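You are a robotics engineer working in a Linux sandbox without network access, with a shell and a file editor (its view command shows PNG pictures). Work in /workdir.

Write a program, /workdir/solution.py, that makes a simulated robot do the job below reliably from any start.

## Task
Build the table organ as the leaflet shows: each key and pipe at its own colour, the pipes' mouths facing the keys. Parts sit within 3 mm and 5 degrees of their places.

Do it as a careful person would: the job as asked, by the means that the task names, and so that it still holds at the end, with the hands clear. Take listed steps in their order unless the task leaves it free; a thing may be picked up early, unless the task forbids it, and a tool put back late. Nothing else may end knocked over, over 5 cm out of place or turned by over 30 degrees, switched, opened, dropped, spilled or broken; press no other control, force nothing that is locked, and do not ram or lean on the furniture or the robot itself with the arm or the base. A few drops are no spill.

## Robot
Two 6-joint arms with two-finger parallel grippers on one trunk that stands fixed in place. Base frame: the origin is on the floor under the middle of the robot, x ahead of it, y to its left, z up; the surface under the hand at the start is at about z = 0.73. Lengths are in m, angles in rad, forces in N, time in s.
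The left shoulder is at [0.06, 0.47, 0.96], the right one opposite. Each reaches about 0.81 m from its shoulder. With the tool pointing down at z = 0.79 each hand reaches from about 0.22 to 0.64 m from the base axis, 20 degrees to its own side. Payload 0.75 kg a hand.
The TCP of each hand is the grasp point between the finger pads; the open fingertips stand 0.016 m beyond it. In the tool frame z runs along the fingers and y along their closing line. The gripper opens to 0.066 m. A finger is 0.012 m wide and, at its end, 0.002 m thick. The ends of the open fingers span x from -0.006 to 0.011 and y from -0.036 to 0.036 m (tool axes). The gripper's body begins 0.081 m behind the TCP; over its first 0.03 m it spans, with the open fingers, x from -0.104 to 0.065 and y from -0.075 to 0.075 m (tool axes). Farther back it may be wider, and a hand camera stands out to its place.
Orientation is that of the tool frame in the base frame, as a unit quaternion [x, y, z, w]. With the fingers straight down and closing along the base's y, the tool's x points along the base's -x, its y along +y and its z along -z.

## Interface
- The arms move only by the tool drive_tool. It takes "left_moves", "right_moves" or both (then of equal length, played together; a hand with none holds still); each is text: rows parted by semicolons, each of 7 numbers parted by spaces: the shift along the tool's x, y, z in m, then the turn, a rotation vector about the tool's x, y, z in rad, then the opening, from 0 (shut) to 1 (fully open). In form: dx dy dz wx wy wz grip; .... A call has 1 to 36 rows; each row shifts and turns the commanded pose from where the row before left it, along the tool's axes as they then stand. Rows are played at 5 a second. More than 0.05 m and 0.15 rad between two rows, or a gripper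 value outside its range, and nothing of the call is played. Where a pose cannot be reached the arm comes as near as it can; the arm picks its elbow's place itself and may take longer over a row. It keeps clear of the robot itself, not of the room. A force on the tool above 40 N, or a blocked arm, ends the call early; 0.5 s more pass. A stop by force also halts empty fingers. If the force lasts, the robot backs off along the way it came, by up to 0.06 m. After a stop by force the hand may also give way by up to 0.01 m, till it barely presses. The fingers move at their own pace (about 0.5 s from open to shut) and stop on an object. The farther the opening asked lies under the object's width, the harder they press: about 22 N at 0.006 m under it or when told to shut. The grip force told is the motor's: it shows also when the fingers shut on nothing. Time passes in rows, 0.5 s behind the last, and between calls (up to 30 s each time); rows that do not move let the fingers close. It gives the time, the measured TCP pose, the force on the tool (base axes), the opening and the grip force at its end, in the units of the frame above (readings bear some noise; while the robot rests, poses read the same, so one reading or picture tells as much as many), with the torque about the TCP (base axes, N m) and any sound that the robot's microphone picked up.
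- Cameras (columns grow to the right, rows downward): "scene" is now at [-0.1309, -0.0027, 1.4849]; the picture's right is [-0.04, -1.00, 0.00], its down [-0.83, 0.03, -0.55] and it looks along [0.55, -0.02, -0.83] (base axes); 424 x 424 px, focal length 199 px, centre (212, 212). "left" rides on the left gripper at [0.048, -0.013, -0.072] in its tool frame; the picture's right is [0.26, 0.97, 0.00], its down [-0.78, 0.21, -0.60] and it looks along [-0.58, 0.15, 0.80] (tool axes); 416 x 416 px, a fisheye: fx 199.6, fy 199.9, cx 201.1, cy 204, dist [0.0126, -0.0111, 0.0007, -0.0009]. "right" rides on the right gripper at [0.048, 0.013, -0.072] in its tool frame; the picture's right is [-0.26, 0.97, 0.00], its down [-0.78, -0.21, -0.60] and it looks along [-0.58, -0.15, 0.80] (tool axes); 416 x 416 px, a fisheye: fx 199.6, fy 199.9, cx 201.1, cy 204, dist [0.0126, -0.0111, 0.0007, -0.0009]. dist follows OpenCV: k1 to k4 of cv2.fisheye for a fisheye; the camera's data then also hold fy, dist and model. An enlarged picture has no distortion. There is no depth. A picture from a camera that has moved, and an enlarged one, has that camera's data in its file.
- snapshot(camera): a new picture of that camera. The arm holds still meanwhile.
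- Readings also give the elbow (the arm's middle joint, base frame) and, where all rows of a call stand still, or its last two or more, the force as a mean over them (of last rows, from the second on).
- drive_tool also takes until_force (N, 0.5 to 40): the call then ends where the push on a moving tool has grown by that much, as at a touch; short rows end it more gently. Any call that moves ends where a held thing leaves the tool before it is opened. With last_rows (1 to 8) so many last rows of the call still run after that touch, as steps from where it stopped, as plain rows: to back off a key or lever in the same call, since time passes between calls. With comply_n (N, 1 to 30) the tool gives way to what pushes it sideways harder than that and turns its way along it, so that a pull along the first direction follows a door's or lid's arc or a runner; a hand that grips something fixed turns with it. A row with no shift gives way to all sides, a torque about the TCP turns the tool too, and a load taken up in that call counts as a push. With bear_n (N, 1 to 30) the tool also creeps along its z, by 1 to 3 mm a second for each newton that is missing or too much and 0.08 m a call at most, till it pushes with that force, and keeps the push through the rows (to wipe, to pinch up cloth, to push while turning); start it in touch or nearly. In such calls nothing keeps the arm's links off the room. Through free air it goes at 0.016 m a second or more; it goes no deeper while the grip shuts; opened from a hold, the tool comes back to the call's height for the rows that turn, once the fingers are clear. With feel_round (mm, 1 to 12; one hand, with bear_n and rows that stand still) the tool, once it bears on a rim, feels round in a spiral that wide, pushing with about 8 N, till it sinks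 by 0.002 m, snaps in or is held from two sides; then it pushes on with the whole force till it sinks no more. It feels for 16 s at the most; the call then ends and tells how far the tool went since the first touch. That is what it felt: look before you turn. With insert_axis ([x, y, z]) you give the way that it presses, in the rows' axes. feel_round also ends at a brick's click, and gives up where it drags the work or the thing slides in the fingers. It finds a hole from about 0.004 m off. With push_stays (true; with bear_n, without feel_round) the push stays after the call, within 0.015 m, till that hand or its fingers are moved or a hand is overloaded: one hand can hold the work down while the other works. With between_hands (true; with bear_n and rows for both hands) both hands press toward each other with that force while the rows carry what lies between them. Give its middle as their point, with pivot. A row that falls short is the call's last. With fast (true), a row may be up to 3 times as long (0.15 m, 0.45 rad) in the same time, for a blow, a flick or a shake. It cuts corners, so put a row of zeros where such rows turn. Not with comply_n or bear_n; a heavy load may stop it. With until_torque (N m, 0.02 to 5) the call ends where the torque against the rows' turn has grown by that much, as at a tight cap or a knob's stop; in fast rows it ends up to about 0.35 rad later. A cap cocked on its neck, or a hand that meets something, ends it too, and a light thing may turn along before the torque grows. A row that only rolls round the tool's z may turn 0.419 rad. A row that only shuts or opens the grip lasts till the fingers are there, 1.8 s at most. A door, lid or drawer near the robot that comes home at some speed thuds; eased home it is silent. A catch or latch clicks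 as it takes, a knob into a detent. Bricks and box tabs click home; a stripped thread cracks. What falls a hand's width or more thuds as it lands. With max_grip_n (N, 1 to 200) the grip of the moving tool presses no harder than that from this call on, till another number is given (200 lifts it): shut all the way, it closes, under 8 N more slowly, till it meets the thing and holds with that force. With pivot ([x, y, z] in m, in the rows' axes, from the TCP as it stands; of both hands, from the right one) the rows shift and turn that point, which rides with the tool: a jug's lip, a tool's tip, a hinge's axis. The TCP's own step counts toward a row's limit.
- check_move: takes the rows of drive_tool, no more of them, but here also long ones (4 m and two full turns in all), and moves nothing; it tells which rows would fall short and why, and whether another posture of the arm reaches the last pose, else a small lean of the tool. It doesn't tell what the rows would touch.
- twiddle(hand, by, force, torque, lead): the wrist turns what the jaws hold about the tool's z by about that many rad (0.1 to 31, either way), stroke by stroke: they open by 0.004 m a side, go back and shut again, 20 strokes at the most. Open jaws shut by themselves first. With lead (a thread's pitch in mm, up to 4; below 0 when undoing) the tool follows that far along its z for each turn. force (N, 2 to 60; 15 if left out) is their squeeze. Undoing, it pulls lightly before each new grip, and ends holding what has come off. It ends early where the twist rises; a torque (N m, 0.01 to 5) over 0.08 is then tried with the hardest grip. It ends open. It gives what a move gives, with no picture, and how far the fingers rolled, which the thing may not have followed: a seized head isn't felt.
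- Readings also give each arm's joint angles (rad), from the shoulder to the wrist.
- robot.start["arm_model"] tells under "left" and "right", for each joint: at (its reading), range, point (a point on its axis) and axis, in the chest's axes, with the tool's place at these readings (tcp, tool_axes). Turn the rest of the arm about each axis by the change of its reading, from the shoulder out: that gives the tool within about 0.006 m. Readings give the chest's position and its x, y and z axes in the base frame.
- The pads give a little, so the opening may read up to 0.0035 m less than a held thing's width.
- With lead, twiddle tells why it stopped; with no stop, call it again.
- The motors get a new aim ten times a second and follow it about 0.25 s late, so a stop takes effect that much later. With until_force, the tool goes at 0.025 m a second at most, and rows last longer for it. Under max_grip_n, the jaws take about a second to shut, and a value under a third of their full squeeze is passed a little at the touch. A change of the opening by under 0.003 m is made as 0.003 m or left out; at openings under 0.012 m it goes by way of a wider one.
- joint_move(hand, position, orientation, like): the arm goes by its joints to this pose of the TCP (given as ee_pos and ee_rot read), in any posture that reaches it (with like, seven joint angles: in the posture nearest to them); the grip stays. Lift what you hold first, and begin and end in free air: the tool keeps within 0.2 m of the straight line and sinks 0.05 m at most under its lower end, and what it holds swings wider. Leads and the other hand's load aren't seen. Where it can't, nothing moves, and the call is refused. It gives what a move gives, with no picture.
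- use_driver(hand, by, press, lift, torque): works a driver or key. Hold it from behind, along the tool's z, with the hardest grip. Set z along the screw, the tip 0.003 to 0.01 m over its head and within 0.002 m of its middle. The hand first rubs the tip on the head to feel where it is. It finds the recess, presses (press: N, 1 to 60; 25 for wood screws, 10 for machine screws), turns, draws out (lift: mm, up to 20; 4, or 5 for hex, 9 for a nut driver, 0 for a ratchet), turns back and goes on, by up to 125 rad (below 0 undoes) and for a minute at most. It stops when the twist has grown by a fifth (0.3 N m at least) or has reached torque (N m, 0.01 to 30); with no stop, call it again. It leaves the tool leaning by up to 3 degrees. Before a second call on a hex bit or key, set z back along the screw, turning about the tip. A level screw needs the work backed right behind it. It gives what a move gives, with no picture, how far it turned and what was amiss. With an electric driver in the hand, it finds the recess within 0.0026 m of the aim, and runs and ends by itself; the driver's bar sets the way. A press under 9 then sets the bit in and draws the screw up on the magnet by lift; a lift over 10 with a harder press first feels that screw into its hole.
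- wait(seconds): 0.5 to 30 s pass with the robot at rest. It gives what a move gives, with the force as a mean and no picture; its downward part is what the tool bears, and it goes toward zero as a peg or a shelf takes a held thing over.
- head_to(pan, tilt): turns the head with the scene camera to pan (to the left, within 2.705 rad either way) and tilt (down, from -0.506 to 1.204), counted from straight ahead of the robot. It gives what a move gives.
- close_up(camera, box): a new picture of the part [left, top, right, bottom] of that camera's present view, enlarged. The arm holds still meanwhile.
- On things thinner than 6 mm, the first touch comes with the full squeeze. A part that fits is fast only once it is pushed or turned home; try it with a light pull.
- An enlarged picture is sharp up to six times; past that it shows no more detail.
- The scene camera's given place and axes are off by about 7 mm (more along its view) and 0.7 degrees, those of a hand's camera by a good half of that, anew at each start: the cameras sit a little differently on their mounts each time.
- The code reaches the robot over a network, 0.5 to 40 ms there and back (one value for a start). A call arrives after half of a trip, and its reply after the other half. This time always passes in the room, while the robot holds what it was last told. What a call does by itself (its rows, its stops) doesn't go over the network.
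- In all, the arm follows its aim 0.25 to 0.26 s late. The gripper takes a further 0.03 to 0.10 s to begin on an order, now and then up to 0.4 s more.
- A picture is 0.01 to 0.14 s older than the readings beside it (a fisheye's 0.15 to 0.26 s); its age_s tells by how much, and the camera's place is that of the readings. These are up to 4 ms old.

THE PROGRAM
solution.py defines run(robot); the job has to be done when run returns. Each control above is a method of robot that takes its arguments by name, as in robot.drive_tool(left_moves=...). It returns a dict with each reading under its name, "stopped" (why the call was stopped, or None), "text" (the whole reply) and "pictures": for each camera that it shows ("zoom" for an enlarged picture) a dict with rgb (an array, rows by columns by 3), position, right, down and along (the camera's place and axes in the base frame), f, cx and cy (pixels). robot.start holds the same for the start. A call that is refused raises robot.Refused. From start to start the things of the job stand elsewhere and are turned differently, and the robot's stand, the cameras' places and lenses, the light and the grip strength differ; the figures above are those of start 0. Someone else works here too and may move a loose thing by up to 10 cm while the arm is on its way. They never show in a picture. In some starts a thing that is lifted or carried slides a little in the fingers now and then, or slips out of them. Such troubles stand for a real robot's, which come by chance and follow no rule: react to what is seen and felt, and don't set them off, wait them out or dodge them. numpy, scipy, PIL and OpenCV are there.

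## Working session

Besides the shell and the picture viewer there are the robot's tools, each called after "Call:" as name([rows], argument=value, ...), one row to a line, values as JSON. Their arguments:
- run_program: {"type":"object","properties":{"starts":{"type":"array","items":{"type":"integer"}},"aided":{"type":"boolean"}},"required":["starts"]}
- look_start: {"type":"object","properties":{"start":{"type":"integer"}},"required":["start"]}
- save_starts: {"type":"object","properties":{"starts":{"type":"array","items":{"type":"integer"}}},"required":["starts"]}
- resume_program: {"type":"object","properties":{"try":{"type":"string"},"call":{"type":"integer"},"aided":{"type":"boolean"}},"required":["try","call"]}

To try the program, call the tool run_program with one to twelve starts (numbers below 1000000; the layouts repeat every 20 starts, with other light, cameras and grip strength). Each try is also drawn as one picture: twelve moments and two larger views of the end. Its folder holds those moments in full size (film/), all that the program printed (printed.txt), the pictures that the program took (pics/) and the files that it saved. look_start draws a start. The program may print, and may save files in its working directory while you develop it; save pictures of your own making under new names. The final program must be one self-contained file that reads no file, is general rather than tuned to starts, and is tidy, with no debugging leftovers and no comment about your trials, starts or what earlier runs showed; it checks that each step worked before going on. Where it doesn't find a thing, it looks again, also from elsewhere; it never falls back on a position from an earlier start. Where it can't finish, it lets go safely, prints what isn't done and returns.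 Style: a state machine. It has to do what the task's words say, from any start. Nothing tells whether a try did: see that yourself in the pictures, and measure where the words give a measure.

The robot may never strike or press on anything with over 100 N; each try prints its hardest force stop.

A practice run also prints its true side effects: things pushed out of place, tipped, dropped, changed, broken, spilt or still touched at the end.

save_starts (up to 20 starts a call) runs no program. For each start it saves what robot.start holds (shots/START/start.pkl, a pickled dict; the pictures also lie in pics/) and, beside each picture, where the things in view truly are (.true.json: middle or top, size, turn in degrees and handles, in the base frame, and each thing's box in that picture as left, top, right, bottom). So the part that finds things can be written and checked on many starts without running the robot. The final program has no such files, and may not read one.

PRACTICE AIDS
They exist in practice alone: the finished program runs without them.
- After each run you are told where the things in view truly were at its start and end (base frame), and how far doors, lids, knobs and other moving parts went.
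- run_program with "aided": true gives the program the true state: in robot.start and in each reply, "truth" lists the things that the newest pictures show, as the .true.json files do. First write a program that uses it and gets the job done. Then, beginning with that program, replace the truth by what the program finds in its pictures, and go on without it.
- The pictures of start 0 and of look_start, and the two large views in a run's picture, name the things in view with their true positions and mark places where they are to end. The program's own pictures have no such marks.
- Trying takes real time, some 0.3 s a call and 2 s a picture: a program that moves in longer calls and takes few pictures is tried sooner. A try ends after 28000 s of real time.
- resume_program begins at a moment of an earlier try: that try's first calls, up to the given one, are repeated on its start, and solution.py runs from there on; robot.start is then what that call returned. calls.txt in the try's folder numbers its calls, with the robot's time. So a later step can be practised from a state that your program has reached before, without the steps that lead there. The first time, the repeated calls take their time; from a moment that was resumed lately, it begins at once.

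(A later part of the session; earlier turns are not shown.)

```bash
cd /workdir && cat parts/30_vision.py
```

```text
# ---------------------------------------------------------------- seeing

def tone(rgb):
    """Two log colour ratios and the log brightness of white-balanced colours."""
    r, g, b = np.moveaxis(np.log(np.asarray(rgb, np.float32) + 0.03), -1, 0)
    return np.stack([r - g, b - (r + g) / 2, (r + g + b) / 3], -1)


PAINT_TONE = tone(np.array([p[0] for p in PAINTS.values()]) / 100)
PAINT_RANGE = np.array([p[1] for p in PAINTS.values()], np.float32)


def likeness(tones, paint, palest=0.6, gloom=0.0):
    """How well tones agree with a paint (0 to 1). Shade, more of it in gloom, and some paleness are forgiven."""
    u, v, light = np.moveaxis(tones, -1, 0)
    u0, v0, light0 = np.moveaxis(PAINT_TONE[paint], -1, 0)
    du, dv, shade, glare = np.moveaxis(PAINT_RANGE[paint], -1, 0)
    strength = np.clip((u * u0 + v * v0) / (u0 * u0 + v0 * v0 + 1e-6), palest, 1)
    bright = np.maximum(light - light0, 0) / glare + np.maximum(light0 - gloom - light, 0) / shade
    return np.exp(-0.5 * (((u - strength * u0) / du) ** 2 + ((v - strength * v0) / dv) ** 2 + bright ** 2))


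def paint_table():
    """For each colour, in steps of 1/32 of white, the paint that it is most like, or -1."""
    tones = tone(np.moveaxis(np.indices((40, 40, 40)), 0, -1) / 32 + 1 / 64)
    scores = np.array([likeness(tones, p, palest=0.85) for p in range(PAINT["hole"])])
    return np.where(scores.max(0) > 0.15, scores.argmax(0), -1).astype(np.int8)


PAINT_TABLE = paint_table()
BOX_EDGES = np.array([np.roll((a, b, c), k) for k in range(3) for a in (-1, 1) for b in (-1, 1) for c in np.linspace(-1, 1, 9)])


def white_of(rgb):
    """The colour of the lit table and walls in a picture."""
    p = np.asarray(rgb)[::3, ::3].reshape(-1, 3).astype(float)
    top = p.max(1)
    p = p[(top - p.min(1) < 0.25 * top) & (top > 0.5 * np.percentile(top, 95))]
    lo, hi = np.percentile(p.sum(1), [55, 90])
    return np.median(p[(p.sum(1) >= lo) & (p.sum(1) <= hi)], 0)


class View:
    """A white-balanced picture with its lens, and the camera's pose T with its spread cov."""

    def __init__(self, picture, white):
        self.image = cv2.GaussianBlur((np.asarray(picture["rgb"]) / white).astype(np.float32), (0, 0), 0.6)
        self.tones = tone(self.image)
        self.labels = PAINT_TABLE[tuple(np.moveaxis(np.minimum(self.image * 32, 39).astype(int), -1, 0))]
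        self.focal = np.array([picture["f"], picture.get("fy", picture["f"])], float)
        self.centre = np.array([picture["cx"], picture["cy"]], float) - PIXEL_ORIGIN
        self.dist = picture.get("dist")
        axes = np.array([picture["right"], picture["down"], picture["along"]]).T
        self.T = self.read = pose(Rotation.from_matrix(axes).as_matrix(), picture["position"])
        self.cov = spread(8, 0.7)

    def project(self, c):
        if self.dist is None:
            return self.centre + self.focal * c[..., :2] / np.maximum(c[..., 2:], 1e-4)
        r = np.hypot(c[..., 0], c[..., 1]) + 1e-12
        t = np.minimum(np.arctan2(r, c[..., 2]), 1.7)
        t2, k = t * t, self.dist
        scale = t * (1 + t2 * (k[0] + t2 * (k[1] + t2 * (k[2] + t2 * k[3])))) / r
        return self.centre + self.focal * c[..., :2] * scale[..., None]

    def on_level(self, uv, z):
        """Where the rays of pixels meet the level z."""
        ray = (np.asarray(uv) - self.centre) / self.focal
        if self.dist is not None:
            angle = np.minimum(np.linalg.norm(ray, axis=-1, keepdims=True) + 1e-9, 1.4)
            ray = ray * np.tan(angle) / angle
        ray = ray @ self.T[:3, :2].T + self.T[:3, 2]
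        return self.T[:3, 3] + ray * (z - self.T[2, 3]) / np.minimum(ray[..., 2:], -0.02)

    def behind(self, boxes):
        """The pixels that boxes (in the base frame) take up."""
        mask = np.zeros(self.labels.shape, np.uint8)
        for T, half in zip(inv(self.T) @ boxes.T, boxes.half):
            points = apply(T, BOX_EDGES * half)
            points = points[points[:, 2] > 0.15 * np.linalg.norm(points, axis=1)]
            if len(points):
                cv2.fillConvexPoly(mask, cv2.convexHull(self.project(points).round().astype(np.int32)), 1)
        return mask > 0

    def blobs(self, paint, ignore, gap):
        """The pixels of each patch of a paint. Patches that are nearer to each other than gap count as one."""
        mask = cv2.morphologyEx(((self.labels == PAINT[paint]) & ~ignore).astype(np.uint8), cv2.MORPH_OPEN, np.ones((3, 3)))
        _, index, stats, _ = cv2.connectedComponentsWithStats(cv2.dilate(mask, np.ones((gap, gap))))
        index *= mask
        patches = [np.argwhere(index[y:y + h, x:x + w] == k)[:, ::-1] + (x, y) for k, (x, y, w, h, _) in enumerate(stats) if k]
        return [pixels for pixels in patches if len(pixels) >= 12]

    def covers(self, uv, border=4):
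        h, w = self.image.shape[:2]
        ok = (uv[..., 0] > border) & (uv[..., 0] < w - border) & (uv[..., 1] > border) & (uv[..., 1] < h - border)
        if self.dist is not None:
            ray = (uv - self.centre) / self.focal
            angle = np.linalg.norm(ray, axis=-1)
            ahead_of_hand = 0.8 * np.cos(angle) - 0.6 * ray[..., 1] * np.sinc(angle / np.pi)
            ok &= (angle < FISHEYE_RIM) & (ahead_of_hand > 0.075)
        return ok

    def sample(self, layer, uv):
        """Interpolated values of a layer at pixels uv (rows by columns by 2)."""
        return cv2.remap(layer, np.ascontiguousarray(uv, np.float32), None, cv2.INTER_LINEAR,
                         borderMode=cv2.BORDER_REPLICATE)


class Outline:
    """The edge points of a shape that a camera sees when the shape is at T in its frame.

    The points of one edge err alike, so those of a long edge weigh less.
    """

    def __init__(self, view, shape, T, cover, spacing=3.0):
        eye = inv(T)[:3, 3] - shape.points
        eye /= np.linalg.norm(eye, axis=1, keepdims=True)
        facing = np.einsum("nsk,nk->ns", shape.normals, eye)
        c = apply(T, shape.points)
        uv = view.project(c)
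        along = view.project(c + 1e-4 * shape.tangents @ T[:3, :3].T) - uv
        pixels = np.linalg.norm(along, axis=1) / 1e-4 * EDGE_STEP
        every = np.maximum(1, np.round(spacing / np.maximum(pixels, 1e-3)))
        keep = (facing.max(1) > 0.15) & view.covers(uv) & (shape.ranks % every == 0) & (c[:, 2] > 0.01)
        keep = np.flatnonzero(keep & ~(shape.smooth & (facing.min(1) > 0.08)))
        outside = shape.points[keep] + 0.4 * MM * (shape.normals[keep].sum(1) + eye[keep])
        keep = keep[~(shape.boxes.moved(T) + cover).hide(apply(T, outside))]
        main = (facing[keep, 1] > facing[keep, 0]).astype(int)
        self.index = keep
        edge = np.cumsum(shape.ranks == 0)[keep]
        self.weight = 1 / (1 + np.bincount(edge)[edge] * spacing / EDGE_RUN) / EDGE_NOISE ** 2
        self.points, self.uv = shape.points[keep], uv[keep]
        self.gloom = np.interp(np.linalg.norm(c[keep], axis=1), *HAND_SHADOW)
        self.inner = shape.paints[keep, main]
        self.outer = np.where(facing[keep, 1 - main] > 0.08, shape.paints[keep, 1 - main], -1)
        self.grazing = np.abs(facing[keep, 1 - main] - 0.07) < 0.06
        normal = along[keep, ::-1] * [1, -1]
        normal /= np.linalg.norm(normal, axis=1, keepdims=True) + 1e-12
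        into = view.project(c[keep] + 1e-4 * shape.inward[keep, main] @ T[:3, :3].T) - self.uv
        self.normal = normal * -np.sign((normal * into).sum(1))[:, None]

    def agreement(self, inner, outer):
        """How much the tones on the two sides (points along the last axis but one) look like the edge."""
        known = self.outer >= 0
        step = inner - outer
        size = (step ** 2).sum(-1)
        expected = PAINT_TONE[self.inner] - PAINT_TONE[self.outer]
        right_way = ~known | (self.inner == self.outer) | ((step * expected).sum(-1) > 0)
        beyond = np.where(known, likeness(outer, self.outer, gloom=self.gloom), 1 - 0.7 * likeness(outer, self.inner))
        return np.sqrt(likeness(inner, self.inner, gloom=self.gloom) * beyond) * right_way * size / (size + 0.02)


class Fit:
    """A shape's pose in a camera's frame, with the information and support that the picture gives."""

    def __init__(self, T, info, prior, stiffness, found, seen):
        self.T, self.info, self.cov, self.found = T, info, np.linalg.inv(info + stiffness), found
        away = to_twist(inv(prior) @ T)
        self.share, self.surprise = found / max(seen, 1), away @ stiffness @ away
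        self.score = found * self.share


def rough_score(view, shape, T, cover):
    """How much of a shape's outline at T has the right paint just inside it and another outside."""
    line = Outline(view, shape, T, cover, spacing=4.0)
    if len(line.points) < 8:
        return 0.0
    limit = np.array(view.labels.shape[::-1]) - 1
    inner, outer = (view.labels[tuple(np.clip(line.uv + s * line.normal, 0, limit).round().astype(int).T[::-1])] for s in (-3, 5))
    return np.mean((inner == line.inner) * np.where((outer != line.inner) | (line.outer == line.inner), 1.0, 0.4))


def search(view, shape, T, cov, cover, rng):
    """The pose within the spread cov around T whose edges agree best with the picture's colours."""
    root = np.linalg.cholesky(cov + 1e-14 * np.eye(6))
    best, scale = np.zeros((1, 6)), 1.25
    for count, reach in ((1500, 4.0), (500, 3.0), (400, 2.5), (300, 2.0), (200, 2.0)):
        line = Outline(view, shape, T @ from_twist(root @ best[0]), cover, spacing=6.0)
        if len(line.points) < 8:
            break
        trials = best[rng.integers(len(best), size=count)] + scale * rng.standard_normal((count, 6))
        trials[:len(best)] = best
        xi = trials @ root.T
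        turns = T[:3, :3] @ Rotation.from_rotvec(xi[:, 3:]).as_matrix()
        uv = view.project(line.points @ turns.transpose(0, 2, 1) + apply(T, xi[:, :3])[:, None])
        inner, outer = (view.sample(view.tones, uv + s * reach * line.normal) for s in (-1, 1))
        useful = line.inner != line.outer
        score = (line.agreement(inner, outer) * view.covers(uv, 0)) @ useful / max(useful.sum(), 1)
        best = trials[np.argsort(0.002 * (trials ** 2).sum(1) - score)[:12]]
        scale *= 0.42
    return T @ from_twist(root @ best[0])


def edge_offsets(view, line, reach):
    """For each outline point: how far along its normal the picture's edge is, and how sure that is."""
    steps = np.arange(-np.ceil(reach) - 2.5, np.ceil(reach) + 2.51, 0.5)
    uv = line.uv + steps[:, None, None] * line.normal
    side = line.normal[:, ::-1] * [1, -1]
    profile = sum(view.sample(view.image, uv + s * side) for s in (-1, 0, 1)) / 3
    tones = tone(profile)
    slope = np.linalg.norm(profile[6:-2] - profile[2:-6], axis=-1)
    before, here, after = slope[:-2], slope[1:-1], slope[2:]
    peak = (here >= before) & (here > after) & (here > 0.02)
    offset = steps[5:-5, None] + 0.25 * (before - after) / np.minimum(before - 2 * here + after, -1e-9)
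    quality = line.agreement(tones[1:-9], tones[9:-1]) * peak
    pick = (quality * np.exp(-np.minimum(offset / reach, 9) ** 2)).argmax(0)
    n = np.arange(len(pick))
    shaded = (likeness(tones[len(steps) // 2 - 4], BLACK) > 0.4) & (line.inner != BLACK)
    return offset[pick, n], quality[pick, n], shaded


def edge_jacobian(view, line, T):
    """How far each outline point moves along its normal for a small twist of the shape."""
    c = apply(T, line.points)
    uv = view.project(c)
    pull = np.stack([((view.project(c + 1e-6 * a) - uv) * line.normal).sum(1) for a in T[:3, :3].T], 1) / 1e-6
    return np.hstack([pull, np.cross(line.points, pull)])


def refine(view, shape, T, prior, cov, cover, reaches=(4.0, 2.5, 1.5, 1.2)):
    """Draws a shape's outline onto the picture's edges, held to the pose prior by the spread cov."""
    stiffness = np.linalg.inv(cov + 1e-14 * np.eye(6))
    fit = Fit(T, np.zeros((6, 6)), prior, stiffness, 0, 0)
    for reach in reaches:
        line = Outline(view, shape, T, cover)
        if len(line.points) < 8:
            break
        offset, quality, shaded = edge_offsets(view, line, reach)
        J = edge_jacobian(view, line, T)
        weight = np.clip(2 * quality - 0.2, 0, 1) * np.where(line.grazing, 0.2, 1) * line.weight
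        offset = np.where(weight > 0, offset, 0)
        away, xi = to_twist(inv(prior) @ T), np.zeros(6)
        for width in np.geomspace(reach, max(0.3 * reach, 0.45), 5):
            w = weight / (1 + ((offset - J @ xi) / width) ** 2) ** 2
            info = J.T @ (J * w[:, None])
            xi = np.linalg.solve(info + stiffness, J.T @ (w * offset) - stiffness @ away)
        T = T @ from_twist(xi)
        counts = (line.inner != line.outer) & ~shaded
        agree = (quality > 0.2) & (np.abs(offset - J @ xi) < 1.0)
        fit = Fit(T, info, prior, stiffness, int((agree & counts).sum()), int(counts.sum()))
    return fit


def locate(view, shape, T, cov, cover, tries=2):
    """Finds a shape that is expected at T (camera frame) within the spread cov."""
    fits = [refine(view, shape, T, T, cov, cover)]
    rng = np.random.default_rng(0)
    for _ in range(tries):
        if max(f.share for f in fits) > 0.88:
            break
        fits.append(refine(view, shape, search(view, shape, T, cov, cover, rng), T, cov, cover))
    return max(fits, key=lambda f: f.score * np.exp(-f.surprise / 80))
```

```bash
cd /workdir && cat parts/40_arm.py
```

```text
# ---------------------------------------------------------------- moving an arm

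READING_STEP = 2 * np.pi / 4096
FRICTION = np.array([1.5, 1.1, 2.0, 3.0, 6.0, 3.0]) * 1e-3
FRICTION_PER_LOAD = np.array([0, 1.7, 1.6, 0, 0, 0]) * 1e-3
SAG_PER_LOAD = np.array([0, 2.95, 1.8, 0, 5.0, 0]) * 1e-3
LONGEST_MOVE = np.array([0.7, 0.7, 0.7, 1.0, 0.9, 1.8])
STRAIGHT_WRIST = 0.15
SWEEP = np.array([0.65, 0.65, 0.5, 0.22, 0.25, 0.13])


class Trouble(Exception):
    """A step didn't work."""


def allowed(q, margin=0.0):
    return bool((q > LOWEST - margin).all() and (q < HIGHEST + margin).all())


def partway(a, b, t):
    """Joint angles between two others, kept off the straight wrist, where a pose doesn't tell the two rolls apart."""
    q = a + (b - a) * t
    q[4] = np.copysign(max(abs(q[4]), STRAIGHT_WRIST), q[4])
    return q


def gravity_load(side, q):
    """Rough torques (N m) that the arm's weight puts on its joints."""
    shoulder, (elbow, wrist, T) = shoulder_of(side), chain(side, q)
    across, forearm = Rz(SIDES[side] * q[0]) @ Y, (wrist - elbow) / FOREARM
    roll = SIDES[side] * forearm
    pitch = Rotation.from_rotvec(q[3] * roll).apply(across)
    joints = ((shoulder, Z), (shoulder, across), (elbow, across), (wrist, roll), (wrist, pitch), (wrist, SIDES[side] * T[:3, 2]))
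    weights = ((1, 10, (shoulder + elbow) / 2), (2, 8, (elbow + wrist) / 2), (5, 9, apply(T, (-0.02, 0, -0.12))))
    return np.array([sum(w * np.cross(axis, Z) @ (centre - point) for last, w, centre in weights if j <= last)
                     for j, (point, axis) in enumerate(joints)])


def limb_box(a, b):
    return Boxes([pose(Rotation.align_vectors([b - a], [Z])[0].as_matrix(), (a + b) / 2)],
                 [(0.85 * LIMB_RADIUS, 0.85 * LIMB_RADIUS, np.linalg.norm(b - a) / 2)])


def arm_boxes(side, q, opening):
    elbow, wrist, T = chain(side, q)
    return (HAND_BODY + finger_boxes(opening)).moved(T) + limb_box(shoulder_of(side), elbow) + limb_box(elbow, wrist)


def arm_room(side, q, points, obstacles, limit):
    """The clearance of the forearm and of points that ride with the tool, also from each other."""
    elbow, wrist, T = chain(side, q)
    bones, along = np.linspace(elbow, wrist, 11), (wrist - elbow) / FOREARM
    outer = apply(T, points[points[:, 2] > -0.146]) - elbow
    aside = np.linalg.norm(outer - np.clip(outer @ along, 0, FOREARM - 0.04)[:, None] * along, axis=1)
    return min(obstacles.clearance(apply(T, points), limit), obstacles.clearance(bones, limit + LIMB_RADIUS) - LIMB_RADIUS,
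               3 * (aside.min() - LIMB_RADIUS))


class Arm:
    """One arm. Its joint angles q are the readings plus the calibrated offsets."""

    def __init__(self, robot, side):
        self.robot, self.side = robot, side
        self.mount = CAMERA_MOUNTS[side]
        self.offset, self.trim = np.zeros(6), np.zeros((2, 6))
        self.read = self.command = np.array(robot.start[side + "_joint angles"])[JOINTS] + READING_STEP / 2
        self.opening = self.width = robot.start[side + "_gripper_width"]
        self.way, self.settled = np.zeros(6), True
        self.part = self.grasp = self.planned = None
        self.learnt_at = self.read

    @property
    def q(self):
        return self.read + self.offset

    @property
    def T(self):
        return tool_at(self.side, self.q)

    def boxes(self):
        return arm_boxes(self.side, self.q, self.width)

    def points(self):
        """Points of the hand and of what it holds, in the tool frame."""
        load = [apply(inv(self.grasp), self.part.surface)] if self.part else []
        return np.vstack([HAND_POINTS, finger_points(self.width)] + load)

    def note(self, reply):
        self.read = np.array(reply[self.side + "_joint angles"])[JOINTS] + READING_STEP / 2
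        self.width = reply[self.side + "_gripper_width"]
        if self.part:
            self.part.T = self.T @ inv(self.grasp)
        return reply["stopped"]

    def nearby(self, T, like):
        return [q for q in postures(self.side, T) if np.abs(q - like).max() < 1.3 and allowed(q, RESERVE)]

    def solve(self, T, like=None):
        """The joint angles for T that are nearest to like, or to the present ones."""
        like = self.q if like is None else like
        found = self.nearby(T, like)
        if not found:
            raise Trouble(f"the {self.side} arm can't reach there")
        return min(found, key=lambda q: np.abs(q - like).sum())

    def aim(self, q, way):
        """The command that brings the joints to rest at q when each arrives in its direction way."""
        load = gravity_load(self.side, q)
        lead = way * (FRICTION + FRICTION_PER_LOAD * np.abs(load)) - SAG_PER_LOAD * load
        command = q - self.offset + lead + self.trim[(way > 0).astype(int), range(6)]
        return np.clip(command, LOWEST - 1.3 * RESERVE, HIGHEST + 1.3 * RESERVE)

    def move(self, q, way=None):
        """One move by the joints, toward q."""
        before = self.q
        way = np.where(q > before, 1.0, -1.0) if way is None else way
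        command = self.aim(q, way)
        T = tool_at(self.side, command)
        try:
            reply = self.robot.joint_move(hand=self.side, position=T[:3, 3].tolist(), like=np.insert(command, 2, 0).tolist(),
                                          orientation=Rotation.from_matrix(T[:3, :3]).as_quat().tolist())
        except self.robot.Refused as refusal:
            if np.abs(q - before).max() < 0.15:
                raise Trouble(f"a move of the {self.side} arm was refused: {refusal}")
            self.move(partway(before, q, 0.5))
            return self.move(q)
        self.command, self.way, self.settled = command, way, False
        stopped = self.note(reply)
        if stopped or np.abs(q - self.q).max() > 0.08:
            raise Trouble(f"the {self.side} arm was stopped: {stopped or 'it fell short'}")

    def settle(self):
        if not self.settled:
            self.note(self.robot.wait(seconds=0.5))
            self.settled = True

    def step(self, q, way=None):
        """Moves to q and comes to rest. What a joint misses by is learnt for its next move in that direction."""
        before = self.q
        self.move(q, way)
        self.settle()
        learn = np.flatnonzero(self.way * (self.q - before) > (3e-3 if way is None else -1e-3))
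        gain = 0.5 if np.abs(q - self.learnt_at).max() < 0.1 else 0.8
        self.trim[(self.way[learn] > 0).astype(int), learn] += gain * (q - self.q)[learn]
        self.trim, self.learnt_at = np.clip(self.trim, -0.02, 0.02), q

    def follow(self, path):
        for q in path:
            start = self.q
            count = max(1, int(np.ceil(np.abs((q - start) / LONGEST_MOVE).max())))
            for k in range(1, count):
                self.move(partway(start, q, k / count))
            self.move(q)

    def way_along(self, T, direction):
        """The direction in which each joint turns when the tool goes on from T in a direction."""
        q = self.solve(T)
        return np.where(q > self.solve(shift(*-0.005 * direction) @ T, q), 1.0, -1.0)

    def approach(self, T, direction, way):
        """Comes to T with every joint arriving in its direction way, which makes small corrections exact."""
        q = self.solve(T)
        behind = way * (q - self.q)
        if (behind < np.where(way == self.way, -0.4e-3, 2e-3)).any():
            self.move(self.solve(shift(*-0.004 * direction) @ T, q) - 4e-3 * way)
        self.step(q, way)

    def drive(self, commands):
        """Plays rows through the given joint commands."""
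        poses = [tool_at(self.side, self.command)]
        for T in (tool_at(self.side, c) for c in commands):
            last, count = poses[-1], int(max(np.array(apart(poses[-1], T)) / (0.04, 0.12))) + 1
            poses += [between(last, T, k / count) for k in range(1, count + 1)]
        grip = min(self.opening / FULL_OPENING, 1)
        rows = [" ".join(f"{v:.6f}" for v in (*to_twist(inv(A) @ B), grip)) for A, B in zip(poses, poses[1:])]
        stopped = self.note(self.robot.drive_tool(**{self.side + "_moves": "; ".join(rows)}))
        self.command, self.settled = self.read if stopped else commands[-1], False
        if stopped:
            raise Trouble(f"the {self.side} arm was stopped: {stopped}")

    def glide(self, goal, pace=0.012, way=None):
        """A straight move of the tool to goal, by at most pace a row."""
        start, q = self.T, self.q
        distance, angle = apart(start, goal)
        count = int(np.clip(np.ceil(max(distance / pace, angle / 0.08)), 1, 30))
        path = [q] + [q := self.solve(between(start, goal, k / count), q) for k in range(1, count + 1)]
        ways = [np.where(b > a, 1.0, -1.0) if way is None else way for a, b in zip(path, path[1:])]
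        self.way = ways[-1]
        self.drive([self.aim(q, w) for q, w in zip(path, ways[:1] + ways)])

    def grip(self, opening):
        self.opening = min(opening, FULL_OPENING)
        self.drive([self.command] * 2)
```

```bash
cd /workdir && cat parts/50_scene.py
```

```text
# ---------------------------------------------------------------- what is where

HEAD_TILT = 0.9
DECK = Boxes.of(((-0.3, -0.7, 0.772), (0.176, 0.7, 0.835)))
DECK_SHADOW = 0.235
FIXTURES = Boxes.of(((-1, -2, 0), (2, 2, TABLE)), ((-0.2, -0.07, 0), (-0.06, 0.07, 1.38)), ((-0.22, -0.12, 1.38), (-0.03, 0.12, 1.6)),
                    ((-0.02, 0.39, 0), (0.13, 0.55, 0.96)), ((-0.02, -0.55, 0), (0.13, -0.39, 0.96)))
OVER_STAND = Boxes.of(((-0.105, -0.055, 0), (0.105, 0.055, 0.216)))
ON_TABLE = spread((4, 4, 0.5), (0.3, 0.3, 3))
IN_HAND = spread((1.5, 0.5, 1.5), (0.45, 2.5, 0.45))
SLIPPED = spread((7, 0.7, 7), (0.7, 12, 0.7))
JUST_SEEN = spread(0.5, 0.1)
HAND_ERROR = spread(2.5, 0.6)
FIT_FLOOR = spread(0.12, 0.05)
ROUGHLY = spread((8, 8, 0.5), (0.3, 0.3, 8))
ASKEW = spread(7, 10)
WOODS = ("oak", "pine")


def upright(cov, T):
    """A spread along the base's axes, expressed in the frame of a thing at T."""
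    return carried(cov, pose(T[:3, :3]))


def grounded(view, thing, T):
    """If T is nearly a resting pose: that pose, on the camera's ray through the thing. A picture tells little about depth."""
    for rest in thing.rests + thing.falls:
        floor = T @ inv(rest.T)
        if tilt_of(floor) < 4 * DEG and abs(floor[2, 3] - TABLE) < 0.009:
            ray = apply(T, thing.surface.mean(0)) - view.T[:3, 3]
            return levelled(shift(*ray * (TABLE - floor[2, 3]) / ray[2]) @ floor, TABLE) @ rest.T
    return T


def guesses(view, thing, rests, level, ignore):
    """Resting poses that put the thing's paint on a patch of that paint in the picture, the likeliest first."""
    found, cover = [], DECK.moved(inv(view.T))
    for rest in rests:
        mark = apply(rest.T, rest.mark)
        for pixels in view.blobs(rest.paint, ignore[rest.paint in WOODS], 15 if rest.paint == "oak" else 1):
            points = view.on_level(pixels[::1 + len(pixels) // 600], level + mark[2])[:, :2]
            middle, (sizes, axes) = points.mean(0), np.linalg.eigh(np.cov(points.T))
            if not 0.5 < np.sqrt(12 * sizes[1]) / rest.length < 1.6 or np.linalg.norm(middle) > 1.1:
                continue
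            if rest.axis is None:
                toward = view.T[:2, 3] - middle
                yaws = np.arctan2(toward[0], -toward[1]) + np.arange(-60, 61, 15) * DEG
            else:
                axis = rest.T[:3, :3] @ rest.axis
                yaws = np.arctan2(axes[1, 1], axes[0, 1]) - np.arctan2(axis[1], axis[0]) + np.array([0, np.pi])
            slips = [(-back, 0) for back in ((0, 4, 8, 12) if points[:, 0].min() < DECK_SHADOW else (0,))]
            if rest.paint == "oak":
                yaws, slips = yaws[0] + np.arange(-15, 16, 5) * DEG, list(product(range(-16, 33, 8), range(-20, 21, 10)))
            poses = [flat(*middle + np.array(slip) * MM, level, yaw) @ shift(*-mark[:2]) @ rest.T for yaw in yaws for slip in slips]
            found += sorted(((rough_score(view, thing.shape, inv(view.T) @ T, cover), T) for T in poses), key=lambda g: -g[0])[:2]
    return [T for score, T in sorted(found, key=lambda g: -g[0]) if score > 0.12]


class Scene:
    """The robot's picture of the table, and the cameras that keep it true."""

    def __init__(self, robot):
        self.robot = robot
        self.arms = [Arm(robot, side) for side in SIDES]
        self.chest, self.stand, self.parts = make_chest(), make_stand(), make_parts()
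        self.clutter = Boxes.of(((0.25, -0.7, TABLE), (0.9, 0.7, 0.96)))
        self.white = {name: white_of(picture["rgb"]) for name, picture in robot.start["pictures"].items()}
        self.head, self.head_error, self.calibrated = None, np.eye(4), False
        for arm in self.arms:
            self.fit_mount(arm, View(robot.start["pictures"][arm.side], self.white[arm.side]))

    def fit_mount(self, arm, view):
        """Finds how a hand's camera sits from where it sees the fingers."""
        T = inv(CAMERA_MOUNTS[arm.side])
        fit = locate(view, finger_outline(arm.width), T, carried(spread((2.3, 2.3, 5), 0.25), T), Boxes(), tries=4)
        if fit.share > 0.7:
            arm.mount = inv(fit.T)

    def fit_offsets(self, sights, head_sight=None):
        """Fits the joints' offsets, the head camera's error and the chest's pose to views of the chest."""
        start = levelled(self.chest.T, TABLE + CHEST_HEIGHT * MM)
        prior = np.r_[np.tile((0.014, 0.018, 0.018, 0.035, 0.035, 0.035), 2), 0.005, 0.005, 0.008, [0.007] * 3, 0.03, 0.03, 0.05]

        def misfit(camera, chest, seen, cov):
            return np.linalg.solve(np.linalg.cholesky(cov + FIT_FLOOR), to_twist(inv(camera @ seen) @ chest))

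        def residuals(x):
            chest, out = start @ flat(x[18], x[19], 0, x[20]), [x / prior]
            for arm, q, seen, cov in sights:
                camera = tool_at(arm.side, q + x[:12].reshape(2, 6)[self.arms.index(arm)]) @ arm.mount
                out.append(misfit(camera, chest, seen, cov + carried(spread(1.1, 0.3), seen)))
            if head_sight:
                out.append(misfit(head_sight[0] @ from_twist(x[12:18]), chest, *head_sight[1:]))
            return np.concatenate(out)

        x = np.zeros(21)
        for loss in ("linear", "soft_l1"):
            x = least_squares(residuals, x, x_scale=prior, loss=loss, f_scale=2.5, ftol=1e-4).x
        for arm, offset in zip(self.arms, x[:12].reshape(2, 6)):
            arm.offset = offset
        if head_sight:
            self.head_error, self.calibrated = from_twist(x[12:18]), True
            self.chest.T = start @ flat(x[18], x[19], 0, x[20])

    def other(self, arm):
        return self.arms[arm is self.arms[0]]

    def solids(self, *but):
        """The boxes of all known things, both arms and the robot's deck."""
        return sum((t.boxes() for t in [self.chest, self.stand] + self.parts + self.arms if t not in but), DECK)

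    def obstacles(self, *but):
        """Also the clutter, and the room over the stand while a pipe hasn't been found."""
        unseen = self.stand.T is not None and any(p.kind == "pipe" and p.T is None and not p.handled for p in self.parts)
        return FIXTURES + self.clutter + self.solids(*but) + (OVER_STAND.moved(self.stand.T) if unseen else Boxes())

    def put(self, thing, T):
        """Records a pose. What is seated on the chest goes with it."""
        thing.T = T
        for part in self.riders(thing):
            part.T = None if T is None else T @ part.seat

    def hand_view(self, arm):
        arm.settle()
        view = View(self.robot.snapshot(camera=arm.side)["pictures"][arm.side], self.white[arm.side])
        view.T, view.cov = arm.T @ arm.mount, HAND_ERROR
        return view

    def aim_head(self):
        self.robot.head_to(pan=0.0, tilt=HEAD_TILT)
        self.robot.wait(seconds=0.5)
        self.head = View(self.robot.snapshot(camera="scene")["pictures"]["scene"], self.white["scene"])

    def head_picture(self, box):
        for arm in self.arms:
            arm.settle()
        return self.robot.close_up(camera="scene", box=[int(v) for v in box])["pictures"]["zoom"]

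    def from_head(self, picture):
        view = View(picture, self.white["scene"])
        view.T, view.cov = view.read @ self.head_error, spread(1.5, 0.15) if self.calibrated else view.cov
        return view

    def head_view(self, points):
        """An enlarged picture of the head camera that shows the points."""
        uv = self.head.project(apply(inv(self.head.read @ self.head_error), points))
        size = int(np.clip(np.ptp(uv, axis=0).max() + 10, 70, 300))
        corner = np.clip((uv.min(0) + uv.max(0) - size) / 2, 0, self.head.image.shape[0] - size).astype(int)
        return self.from_head(self.head_picture([*corner, *corner + size]))

    def overview(self):
        """The whole table in three enlarged pictures side by side."""
        size = min(int(0.64 * self.head.focal[0]), self.head.image.shape[1] // 3)
        left, top = np.round(self.head.centre - (1.5 * size, 0.48 * size))
        tiles = [self.head_picture([left + k * size, top, left + (k + 1) * size, top + size]) for k in range(3)]
        return self.from_head({**tiles[0], "rgb": np.hstack([tile["rgb"] for tile in tiles])})

    def riders(self, thing):
        return [part for part in self.parts if part.seat is not None and thing is self.chest]

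    def shape_of(self, thing):
        """The chest is seen with what is seated on it, and the pipe rack adds to its edges."""
        shape = thing.shape
        for part in self.riders(thing):
            shape = shape.joined(part.shape, part.seat, part.name == "pipe rack")
        return shape

    def cover(self, view, thing):
        """What else may hide a thing from a camera, in that camera's frame."""
        cover = self.solids(thing, *self.riders(thing)).moved(inv(view.T))
        return cover.only(cover.distances(np.zeros(3)) > 0.014)

    def measure(self, view, thing, cov, T=None, least=0.5, in_hand=False):
        """Fits a thing that is expected at T (else where it was last seen). The fit's pose is in the base frame."""
        seen_at = inv(view.T) @ (thing.T if T is None else T)
        cov = cov if in_hand else cov + carried(view.cov, seen_at)
        fit = locate(view, self.shape_of(thing), seen_at, cov, self.cover(view, thing))
        fit.T = view.T @ fit.T
        return fit if fit.share >= least and fit.found >= 20 else None

    def showing(self, view, thing):
        """How many points of a thing's outline a camera should see."""
        line = Outline(view, self.shape_of(thing), inv(view.T) @ thing.T, self.cover(view, thing))
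        return (line.inner != line.outer).sum()

    def in_sight(self, view, thing):
        return self.showing(view, thing) > 35

    def find(self, view, thing, fallen=False):
        """Searches a whole picture for a thing as it is laid out on the table, or else as it may have fallen."""
        robot = view.behind(DECK.grown(0.003) + self.arms[0].boxes() + self.arms[1].boxes())
        ignore = robot, robot | view.behind(sum((p.boxes() for p in self.parts if p.kind != "key"), Boxes()).grown(0.002))
        ways = [(thing.rests, TABLE, ROUGHLY)]
        if fallen:
            ways += [(thing.falls, TABLE, ROUGHLY + spread(1, 2))]
            ways += [(thing.rests + thing.falls, TABLE + level * MM, ASKEW) for level in (10, 40, CHEST_HEIGHT + 8)]
        best = None
        for rests, level, cov in ways:
            for T in guesses(view, thing, rests, level, ignore)[:4]:
                fit = self.measure(view, thing, upright(cov, T), T)
                if fit and (best is None or fit.share > best.share + 0.03):
                    best = fit
                if best and best.share > (0.88 if fallen else 0.75):
                    return best
        return best

    def loose(self):
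        """The things that stand by themselves, in the order in which they hide each other."""
        parts = [p for p in self.parts if p.seat is None and all(arm.part is not p for arm in self.arms)]
        return [self.chest] + sorted(parts, key=lambda p: p.kind == "pipe" and p.surface[:, 2].max()) + [self.stand]

    def missing(self):
        return [thing for thing in self.loose() if thing.T is None]

    def check(self, view):
        """Forgets the poses of loose things that the view shows to be gone."""
        for thing in self.loose():
            if thing.T is not None and self.in_sight(view, thing):
                fit = self.measure(view, thing, upright(ON_TABLE, thing.T))
                self.put(thing, grounded(view, thing, fit.T) if fit else None)

    def search(self, view):
        """Looks for the things whose poses aren't known."""
        for fallen in (False, True):
            for thing in self.missing():
                fit = self.find(view, thing, fallen) if thing.handled or not fallen else None
                if fit and (fit.share > 0.75 or fallen or not thing.handled):
                    self.put(thing, grounded(view, thing, fit.T))

    def mark_clutter(self, view):
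        """Whatever else shows at the back of the table (the leaflet, say) counts as a tall obstacle."""
        light = view.tones[..., 2]
        marked = (cv2.morphologyEx(light, cv2.MORPH_BLACKHAT, np.ones((7, 7))) > 0.13) | (np.abs(view.tones[..., 0]) > 0.25)
        marked &= ~view.behind(self.solids().grown(0.012))
        feet = view.on_level(np.argwhere(marked)[:, ::-1], TABLE)
        feet = feet[(feet[:, 0] > 0.5) & (feet[:, 0] < 0.85) & (np.abs(feet[:, 1]) < 0.6)]
        self.clutter = Boxes()
        for y in np.arange(-0.6, 0.6, 0.03):
            xs = np.sort(feet[(feet[:, 1] >= y) & (feet[:, 1] < y + 0.03), 0])
            if len(xs) > 12:
                self.clutter += Boxes.of(*[((xs[4] + back, y, TABLE), (xs[4] + 0.15, y + 0.03, TABLE + top))
                                           for back, top in ((0, 0.08), (0.015, 0.16), (0.03, 0.26))])
```

```bash
cd /workdir && cat parts/60_planning.py
```

```text
# ---------------------------------------------------------------- planning

STAND_OFFS = (0.05, 0.08)
HOVER = 0.022
PICK_GAPS = (0.016, 0.011, 0.007)
RELEASE_GAPS = (0.014, 0.009, 0.005)
SWAP_GAP = 0.014
SWAP_COST = 1.1
KEEP_BONUS = 0.5
PARKING = (0.25, 0.62, 1.12)
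FREE_TABLE = ((0.27, -0.55), (0.72, 0.55))
EASY_ENOUGH = 2.2
PULLS = np.arange(0.02, 0.25, 0.02)
PULL_SPARE = 0.015
WALL_GAP = 0.007
CHEST_GYRATION = 0.15


def strain(q):
    """How awkward a posture is: a stretched elbow, a straight wrist, a joint near its limit."""
    tight = np.maximum(0, np.maximum(q - HIGHEST, LOWEST - q) + 0.2)
    return 5 * max(0, 0.95 - q[2]) ** 2 + 12 * max(0, 0.55 - abs(q[4])) ** 2 + 8 * (tight ** 2).sum()


def posture_for(side, poses):
    """The least strained joint angles for a row of nearby poses, with their strain; or None."""
    best = None
    rows = [postures(side, poses[0])]
    if not any(allowed(q) for q in rows[0]):
        return None
    rows += [postures(side, T) for T in poses[1:]]
    for qs in zip(*rows):
        if all(allowed(q) and abs(q[4]) > 0.25 and np.abs(q - qs[0]).max() < 0.8 for q in qs):
            cost = max(strain(q) for q in qs)
            if best is None or cost < best[0]:
                best = cost, qs
    return best


def backed(T, distance):
    return T @ shift(z=-distance)


class Hold:
    """An arm's grasp of a part that is at the pose T. Postures: at the part, backed off from it, and raised with it."""

    def __init__(self, arm, grasp, T, qs=(), gap=SWAP_GAP, stand_off=STAND_OFFS[0], cost=0.0):
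        self.arm, self.grasp, self.T, self.qs = arm, grasp, T, qs
        self.gap, self.stand_off, self.cost = gap, stand_off, cost


def holds(arms, grasps, T, obstacles, gaps, lift):
    """The ways in which the arms can hold a part at T, come and go, and raise it by lift."""
    found = []
    for grasp in grasps:
        tool = T @ grasp.T
        able = [arm for arm in arms if any(allowed(q) for q in postures(arm.side, tool))]
        fingers = finger_points(grasp.width + gaps[0])
        stand_off = able and next((d for d in STAND_OFFS if obstacles.clearance(apply(backed(tool, d), fingers), 0.01) > 0.007), 0)
        if not stand_off:
            continue
        leeways = [obstacles.clearance(apply(tool, finger_track(grasp.width + gap, stand_off)), min(gap / 2, 0.005)) for gap in gaps]
        widest = int(np.argmax(leeways))
        for arm in able if leeways[widest] > 0.4 * MM else ():
            best = posture_for(arm.side, [tool, backed(tool, stand_off), raised(tool, lift)])
            room = best and min(arm_room(arm.side, q, HAND_POINTS, obstacles, 0.025) for q in best[1])
            if best and room > 0.006:
                tightness = (1 - room / 0.025) ** 2 + 2 * (1 - leeways[widest] / 0.005) ** 2 + 0.1 * widest + 10 * (stand_off - STAND_OFFS[0])
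                found.append(Hold(arm, grasp, T, best[1], gaps[widest], stand_off, best[0] + tightness + grasp.cost / 2))
    return sorted(found, key=lambda h: h.cost)


def lift_for(part):
    return 0.055 if part.kind == "pipe" else 0.045


def trailed(T, handle, step):
    """The pose of the chest at T after a point of it has been drawn by step over the table."""
    for _ in range(8):
        lever = T[:3, :3] @ handle
        turn = np.cross(lever, step / 8)[2] / (lever @ lever + CHEST_GYRATION ** 2)
        T = shift(*step / 8) @ T @ flat(*handle, turn) @ shift(*-handle)
    return T


class Planner:
    """Chooses grasps, hand-overs and paths."""

    def __init__(self, scene):
        self.scene = scene
        self.rng = np.random.default_rng(1)
        self.lenses = {side: View(scene.robot.start["pictures"][side], scene.white[side]) for side in SIDES}

    def still(self, *but):
        return self.scene.obstacles(*self.scene.arms, *but)

    def picks(self, part, *but):
        grasps = part.grasps + (part.spare if tilt_of(part.T) > 30 * DEG else [])
        return holds(self.scene.arms, grasps, part.T, self.still(part, *but), PICK_GAPS, lift_for(part))

    def lying_in(self, room, *but):
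        """The loose parts that reach into some boxes."""
        return [p for p in self.scene.loose()[1:-1] if p not in but and p.T is not None and room.clearance(apply(p.T, p.surface)) < 0.015]

    def blocker(self, part):
        """A loose part that keeps the hands from this one, or None."""
        if self.picks(part):
            return None
        return next((other for other in self.lying_in(part.boxes().grown(0.04), part) if self.picks(part, other)), None)

    def places(self, part, arms, grasps):
        found = [hold for home in part.homes for hold in
                 holds(arms, grasps, self.scene.chest.T @ home, self.still(part), RELEASE_GAPS, part.depth + HOVER)]
        for hold in found:
            hold.cost += np.log1p((self.blur(part, hold) / MM) ** 2)
        return sorted(found, key=lambda h: h.cost)

    def blur(self, part, hold):
        """How badly the hand's camera can tell where the held part's feet are on the chest."""
        side, chest = hold.arm.side, self.scene.chest
        tool = inv(CAMERA_MOUNTS[side])
        held = tool @ inv(hold.grasp.T)
        base = held @ inv(raised(hold.T, part.depth)) @ chest.T
        fingers = finger_boxes(hold.grasp.width).moved(tool)
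        cov = 0
        for shape, T, prior, cover in ((part.shape, held, carried(IN_HAND, inv(hold.grasp.T)), fingers),
                                       (self.scene.shape_of(chest), base, carried(HAND_ERROR, base), fingers + part.shape.boxes.moved(held))):
            line = Outline(self.lenses[side], shape, T, cover, spacing=9.0)
            J = edge_jacobian(self.lenses[side], line, T) * np.sqrt(line.weight * (line.inner != line.outer))[:, None]
            cov += carried(np.linalg.inv(J.T @ J + np.linalg.inv(prior)), inv(T) @ held)
        return max(np.sqrt(np.trace(carried(cov, shift(*foot))[:2, :2])) for foot in part.feet)

    def swap(self, part, giver, given, taker, taken):
        """Where two arms can hold a part at once with these grasps: the giver's and the taker's Hold, or None."""
        relative = inv(given.T) @ taken.T
        closed = HAND_BODY.grown(0.012) + finger_boxes(given.width + SWAP_GAP)
        points = np.vstack([finger_points(taken.width + SWAP_GAP), HAND_POINTS])
        room = min(closed.clearance(apply(T, points), 0.03) for T in (relative, backed(relative, 0.03), shift(z=0.03) @ relative))
        if room < 0.014:
            return None
        middle = (given.T[:3, 3] + taken.T[:3, 3]) / 2
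        inward = [np.array([0.3, 0.8 * SIDES[arm.side], -0.5]) for arm in (giver, taker)]
        facing = Rotation.align_vectors(inward, [given.T[:3, 2], taken.T[:3, 2]])[0]
        obstacles, found = self.still(part), []
        for _ in range(60):
            R = (Rotation.from_rotvec(self.rng.normal(0, (0.3, 0.7, 0.3))) * facing).as_matrix()
            T = pose(R, self.rng.uniform((0.32, -0.12, 0.93), (0.45, 0.12, 1.12)) - R @ middle)
            both = [posture_for(arm.side, [T @ g.T, backed(T @ g.T, 0.06)]) for arm, g in ((giver, given), (taker, taken))]
            if None not in both:
                found.append((both[0][0] + both[1][0] + 3 * (apply(T, middle)[2] - 0.93), T, both[0][1], both[1][1]))
        for cost, T, mine, theirs in sorted(found, key=lambda f: f[0])[:12]:
            limbs = arm_boxes(giver.side, mine[0], given.width).only(slice(-2, None))
            if (obstacles.clearance(apply(T, part.surface)) > 0.035
                    and all(arm_room(giver.side, q, HAND_POINTS, obstacles, 0.04) > 0.035 for q in mine)
                    and all(arm_room(taker.side, q, HAND_POINTS, obstacles + limbs, 0.04) > 0.035 for q in theirs)):
                cost += 1 - room / 0.03 + taken.cost / 2
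                return Hold(giver, given, T, mine, cost=cost), Hold(taker, taken, T, theirs)
        return None

    def swap_toward(self, part, starts, ends):
        """The cheapest pair of a start and an end on different arms with a hand-over between them."""
        pairs = sorted(((a.cost + b.cost, a, b) for a in starts for b in ends if a.arm is not b.arm), key=lambda p: p[0])
        best = None
        for cost, a, b in pairs[:1500]:
            if best and cost > best[0] - 0.5:
                break
            meeting = self.swap(part, a.arm, a.grasp, b.arm, b.grasp)
            if meeting and (best is None or cost + meeting[0].cost < best[0]):
                best = cost + meeting[0].cost, a, meeting
        return best

    def first_hold(self, part):
        """How to pick a part up so that it gets to its place most easily. A leaning grasp is the last resort."""
        picks, places = self.picks(part), self.places(part, self.scene.arms, part.square)
        if not picks or not places:
            raise Trouble(f"no hand can reach {'the place of ' if picks else ''}the {part.name}")
        square = [pick for pick in picks if not pick.grasp.leans]
        if not square or square[0].cost > picks[0].cost + 2 * SWAP_COST:
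            return picks[0]
        direct = [(a.cost + b.cost, a) for a in square for b in places if a.arm is b.arm and a.grasp is b.grasp]
        best = min(direct, key=lambda d: d[0], default=(np.inf, square[0]))
        if best[0] > square[0].cost + places[0].cost + SWAP_COST:
            swap = self.swap_toward(part, square, places)
            if swap and swap[0] + SWAP_COST < best[0]:
                best = swap
        return best[1]

    def next_holds(self, arm):
        """For a held part: its Hold at its place, or else the two Holds of a hand-over, which may be the first of two."""
        part, taker = arm.part, self.scene.other(arm)
        now = Hold(arm, Grasp(arm.grasp, arm.width, arm.planned.cost), part.T)
        options = [(hold.cost - KEEP_BONUS, [hold]) for hold in self.places(part, [arm], [now.grasp])[:1]]

        def worth(least):
            return all(cost > least for cost, _ in options)

        if worth(SWAP_COST):
            swap = self.swap_toward(part, [now], self.places(part, [taker], part.square))
            options += [(swap[0] + SWAP_COST, swap[2])] if swap else []
        ends = self.places(part, [arm], part.square)[:6] if worth(2 * SWAP_COST + 1) else []
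        for grasp in sorted(part.square, key=lambda g: g.cost) if ends else ():
            meeting = self.swap(part, arm, now.grasp, taker, grasp)
            end = meeting and next((end for end in ends if self.swap(part, taker, grasp, arm, end.grasp)), None)
            if end:
                options.append((end.cost + 2 * SWAP_COST + 1, meeting))
                break
        if not options:
            raise Trouble(f"the {part.name} can't be taken to its place as it is held")
        return min(options, key=lambda option: option[0])[1]

    def free_spot(self, arm, part, grasp, keep_clear):
        """A Hold that sets a part down on the table, as near to a way of resting as the grasp allows; or None."""
        obstacles = self.still(part) + keep_clear
        others = obstacles.only(slice(1, None))
        ways = [(part.falls, lean) for lean in (0, 25, 50)] if part.kind == "pipe" else [(part.rests, 0), (part.falls, 0)]
        for rests, lean in ways:
            found = []
            for _ in range(8000):
                if len(found) == 40:
                    break
                yaw, spin = self.rng.uniform(-np.pi, np.pi, 2)
                R = Rz(yaw) @ Rx(lean * DEG) @ Rz(spin) @ rests[self.rng.integers(len(rests))].T[:3, :3]
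                T = pose(R, (*self.rng.uniform(*FREE_TABLE), TABLE - (part.surface @ R[2]).min()))
                points = apply(T, part.surface)
                if (points[:, :2] > FREE_TABLE[0]).all() and (points[:, :2] < FREE_TABLE[1]).all() and others.clearance(points) > 0.015:
                    found += holds([arm], [grasp], T, obstacles, PICK_GAPS[:1], lift_for(part))
            if found:
                return min(found, key=lambda hold: hold.cost + apart(hold.T, part.T)[0] - 30 * others.clearance(apply(hold.T, part.surface)))
        return None

    def aside_hold(self, part, keep_clear):
        """How to pick a part up so that it can be set down elsewhere."""
        picks = self.picks(part)
        options = [(pick.cost + spot.cost + 10 * tilt_of(spot.T), pick)
                   for arm in self.scene.arms for pick in [p for p in picks if p.arm is arm][:3]
                   if (spot := self.free_spot(arm, part, pick.grasp.square, keep_clear))]
        if not options:
            raise Trouble(f"the {part.name} can't be moved out of the way")
        return min(options, key=lambda option: option[0])[1]

    def within_reach(self, chest_T):
        """Whether every part that is still to come can be set into its place when the chest is at chest_T."""
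        scene = self.scene
        obstacles = self.still(scene.chest, *scene.parts) + scene.chest.shape.boxes.moved(chest_T)
        jobs = []
        for part in scene.parts:
            jobs += [(part, obstacles)] * (part.seat is None)
            obstacles += part.shape.boxes.moved(chest_T @ part.homes[0])
        return all(any(hold.cost < EASY_ENOUGH for home in part.homes for grasp in part.square
                       for hold in holds(scene.arms, [grasp], chest_T @ home, around, RELEASE_GAPS, part.depth + HOVER))
                   for part, around in sorted(jobs, key=lambda job: -(chest_T @ job[0].homes[0])[0, 3]))

    def wall_holds(self, arms, grasps, T):
        sunk = self.scene.chest.shape.boxes.moved(raised(T, -0.012))
        return holds(arms, grasps, T, self.still(*self.scene.loose()[:-1]) + sunk, (WALL_GAP,), 0.0)

    def pull(self):
        """The chest's Holds at both ends of the shortest pull that brings all places within reach, or else nearest."""
        scene, chest = self.scene, self.scene.chest
        fixed, rim = self.still(chest, *scene.parts), chest.surface[np.abs(chest.surface[:, 2] + 0.02) < 0.015]
        starts, best = self.wall_holds(scene.arms, wall_grasps(), chest.T), None
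        for distance in PULLS:
            options = []
            for start, swing in product(starts, (0, -20, 20)):
                handle, line = apply(start.grasp.T, FINGERTIP), Rz(swing * DEG) @ -X
                goal = trailed(chest.T, handle, (distance + PULL_SPARE) * line)
                points = apply(goal, rim)
                if points[:, 0].min() > DECK_SHADOW and fixed.clearance(points) > 0.012:
                    options += [(start.cost + end.cost + abs(swing) / 40, start, end, trailed(chest.T, handle, distance * line))
                                for end in self.wall_holds([start.arm], [start.grasp], goal) if np.abs(end.qs[0] - start.qs[0]).max() < 1.3]
            for cost, start, end, T in sorted(options, key=lambda option: option[0])[:12]:
                if self.within_reach(T):
                    return start, end
                farthest = apply(T, rim)[:, 0].max() + 0.02 * cost + 0.1 * distance
                if best is None or farthest < best[0]:
                    best = farthest, start, end
        if not best:
            raise Trouble("the chest can't be brought within reach")
        return best[1:]

    def route(self, arm, goal, widening=0.12):
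        """Joint angles by which an arm and its load get to goal with a berth that widens away from both ends."""
        obstacles, points, start = self.scene.obstacles(arm, arm.part), arm.points(), arm.q
        ends = [(q, arm_room(arm.side, q, points, obstacles, 0.04)) for q in (start, goal)]

        def length(path):
            return (np.abs(np.diff(path, axis=0)) @ SWEEP).sum()

        def free(a, b):
            for t in self.rng.permutation(np.linspace(0, 1, int(length([a, b]) / 0.025) + 3)):
                q = a + t * (b - a)
                needed = min(0.03, *(min(room, 0.6 * room) + widening * length([q, end]) - 1e-4 for end, room in ends))
                if arm_room(arm.side, q, points, obstacles, 0.035) < needed:
                    return False
            return True

        def exits(q):
            T = tool_at(arm.side, q)
            vias = [v for P in (raised(T, 0.05), backed(T, 0.07), raised(backed(T, 0.05), 0.08), shift(-0.04, 0, 0.17) @ T)
                    for v in postures(arm.side, P) if allowed(v, RESERVE) and np.abs(v - q).max() < 1.2 and abs(v[4]) > STRAIGHT_WRIST]
            return [[]] + [[v] for v in vias if free(q, v)]

        if free(start, goal):
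            return [goal]
        outs, ins = [[start] + e for e in exits(start)], [e + [goal] for e in exits(goal)]
        for a, b in sorted(((a, b) for a in outs for b in ins), key=lambda p: length(p[0] + p[1])):
            if free(a[-1], b[0]):
                return a[1:] + b
        for attempt in range(150):
            via = start + self.rng.uniform(0.1, 0.9, 6) * (goal - start) + self.rng.normal(0, 0.15 + attempt / 200, 6)
            via = partway(start, np.clip(via - (0, 0.3, 0, 0, 0, 0), LOWEST, HIGHEST), 1)
            a = next((a for a in outs[::-1] if free(a[-1], via)), None)
            b = a and next((b for b in ins[::-1] if free(via, b[0])), None)
            if b:
                return a[1:] + [via] + b
        if widening > 0.05:
            return self.route(arm, goal, 0.03)
        raise Trouble(f"the {arm.side} arm finds no free way")

    def viewpoint(self, arm, target, tilt, distance, roll=0, swing=0):
        """A free posture from which a hand's camera sees a point beside the fingers, or None."""
        heading = np.arctan2(*(target - shoulder_of(arm.side))[1::-1]) + swing * DEG
        obstacles = self.scene.obstacles(arm)
        for more_tilt, farther in ((0, 0), (12, 0), (0, 0.05), (12, 0.05), (24, 0.05), (12, 0.11), (24, 0.11), (36, 0.11)):
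            R = Rz(heading) @ Ry(-(tilt + more_tilt) * DEG) @ DOWN @ Rz(roll * DEG)
            eye = target - (distance + farther) * R @ (-0.3, 0, 0.95)
            best = posture_for(arm.side, [pose(R, eye - R @ arm.mount[:3, 3])])
            if best and arm_room(arm.side, best[1][0], arm.points(), obstacles, 0.05) > 0.045:
                return best[1][0]
        return None

    def calibration_postures(self, arm):
        """Postures from which a hand's camera sees much of the chest, each unlike the ones before it."""
        chest, view, found = self.scene.chest, copy(self.lenses[arm.side]), []
        for x, tilt, roll, swing in product((-0.09, 0, 0.09), (10, 35), (0, 75, 150, -80), (-30, 0, 30)):
            q = self.viewpoint(arm, apply(chest.T, x * X), tilt, 0.19, roll, swing)
            if q is not None:
                view.T = tool_at(arm.side, q) @ arm.mount
                found.append((q, self.scene.showing(view, chest) * np.exp(-2 * strain(q))))
        chosen = []
        while found and len(chosen) < 8:
            novelty = [min((np.linalg.norm((q - c) * (2, 2, 2, 1, 1.5, 0.35)) for c in chosen), default=1) for q, _ in found]
            chosen.append(found.pop(np.argmax(np.multiply(novelty, [worth for _, worth in found])))[0])
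        return chosen
```

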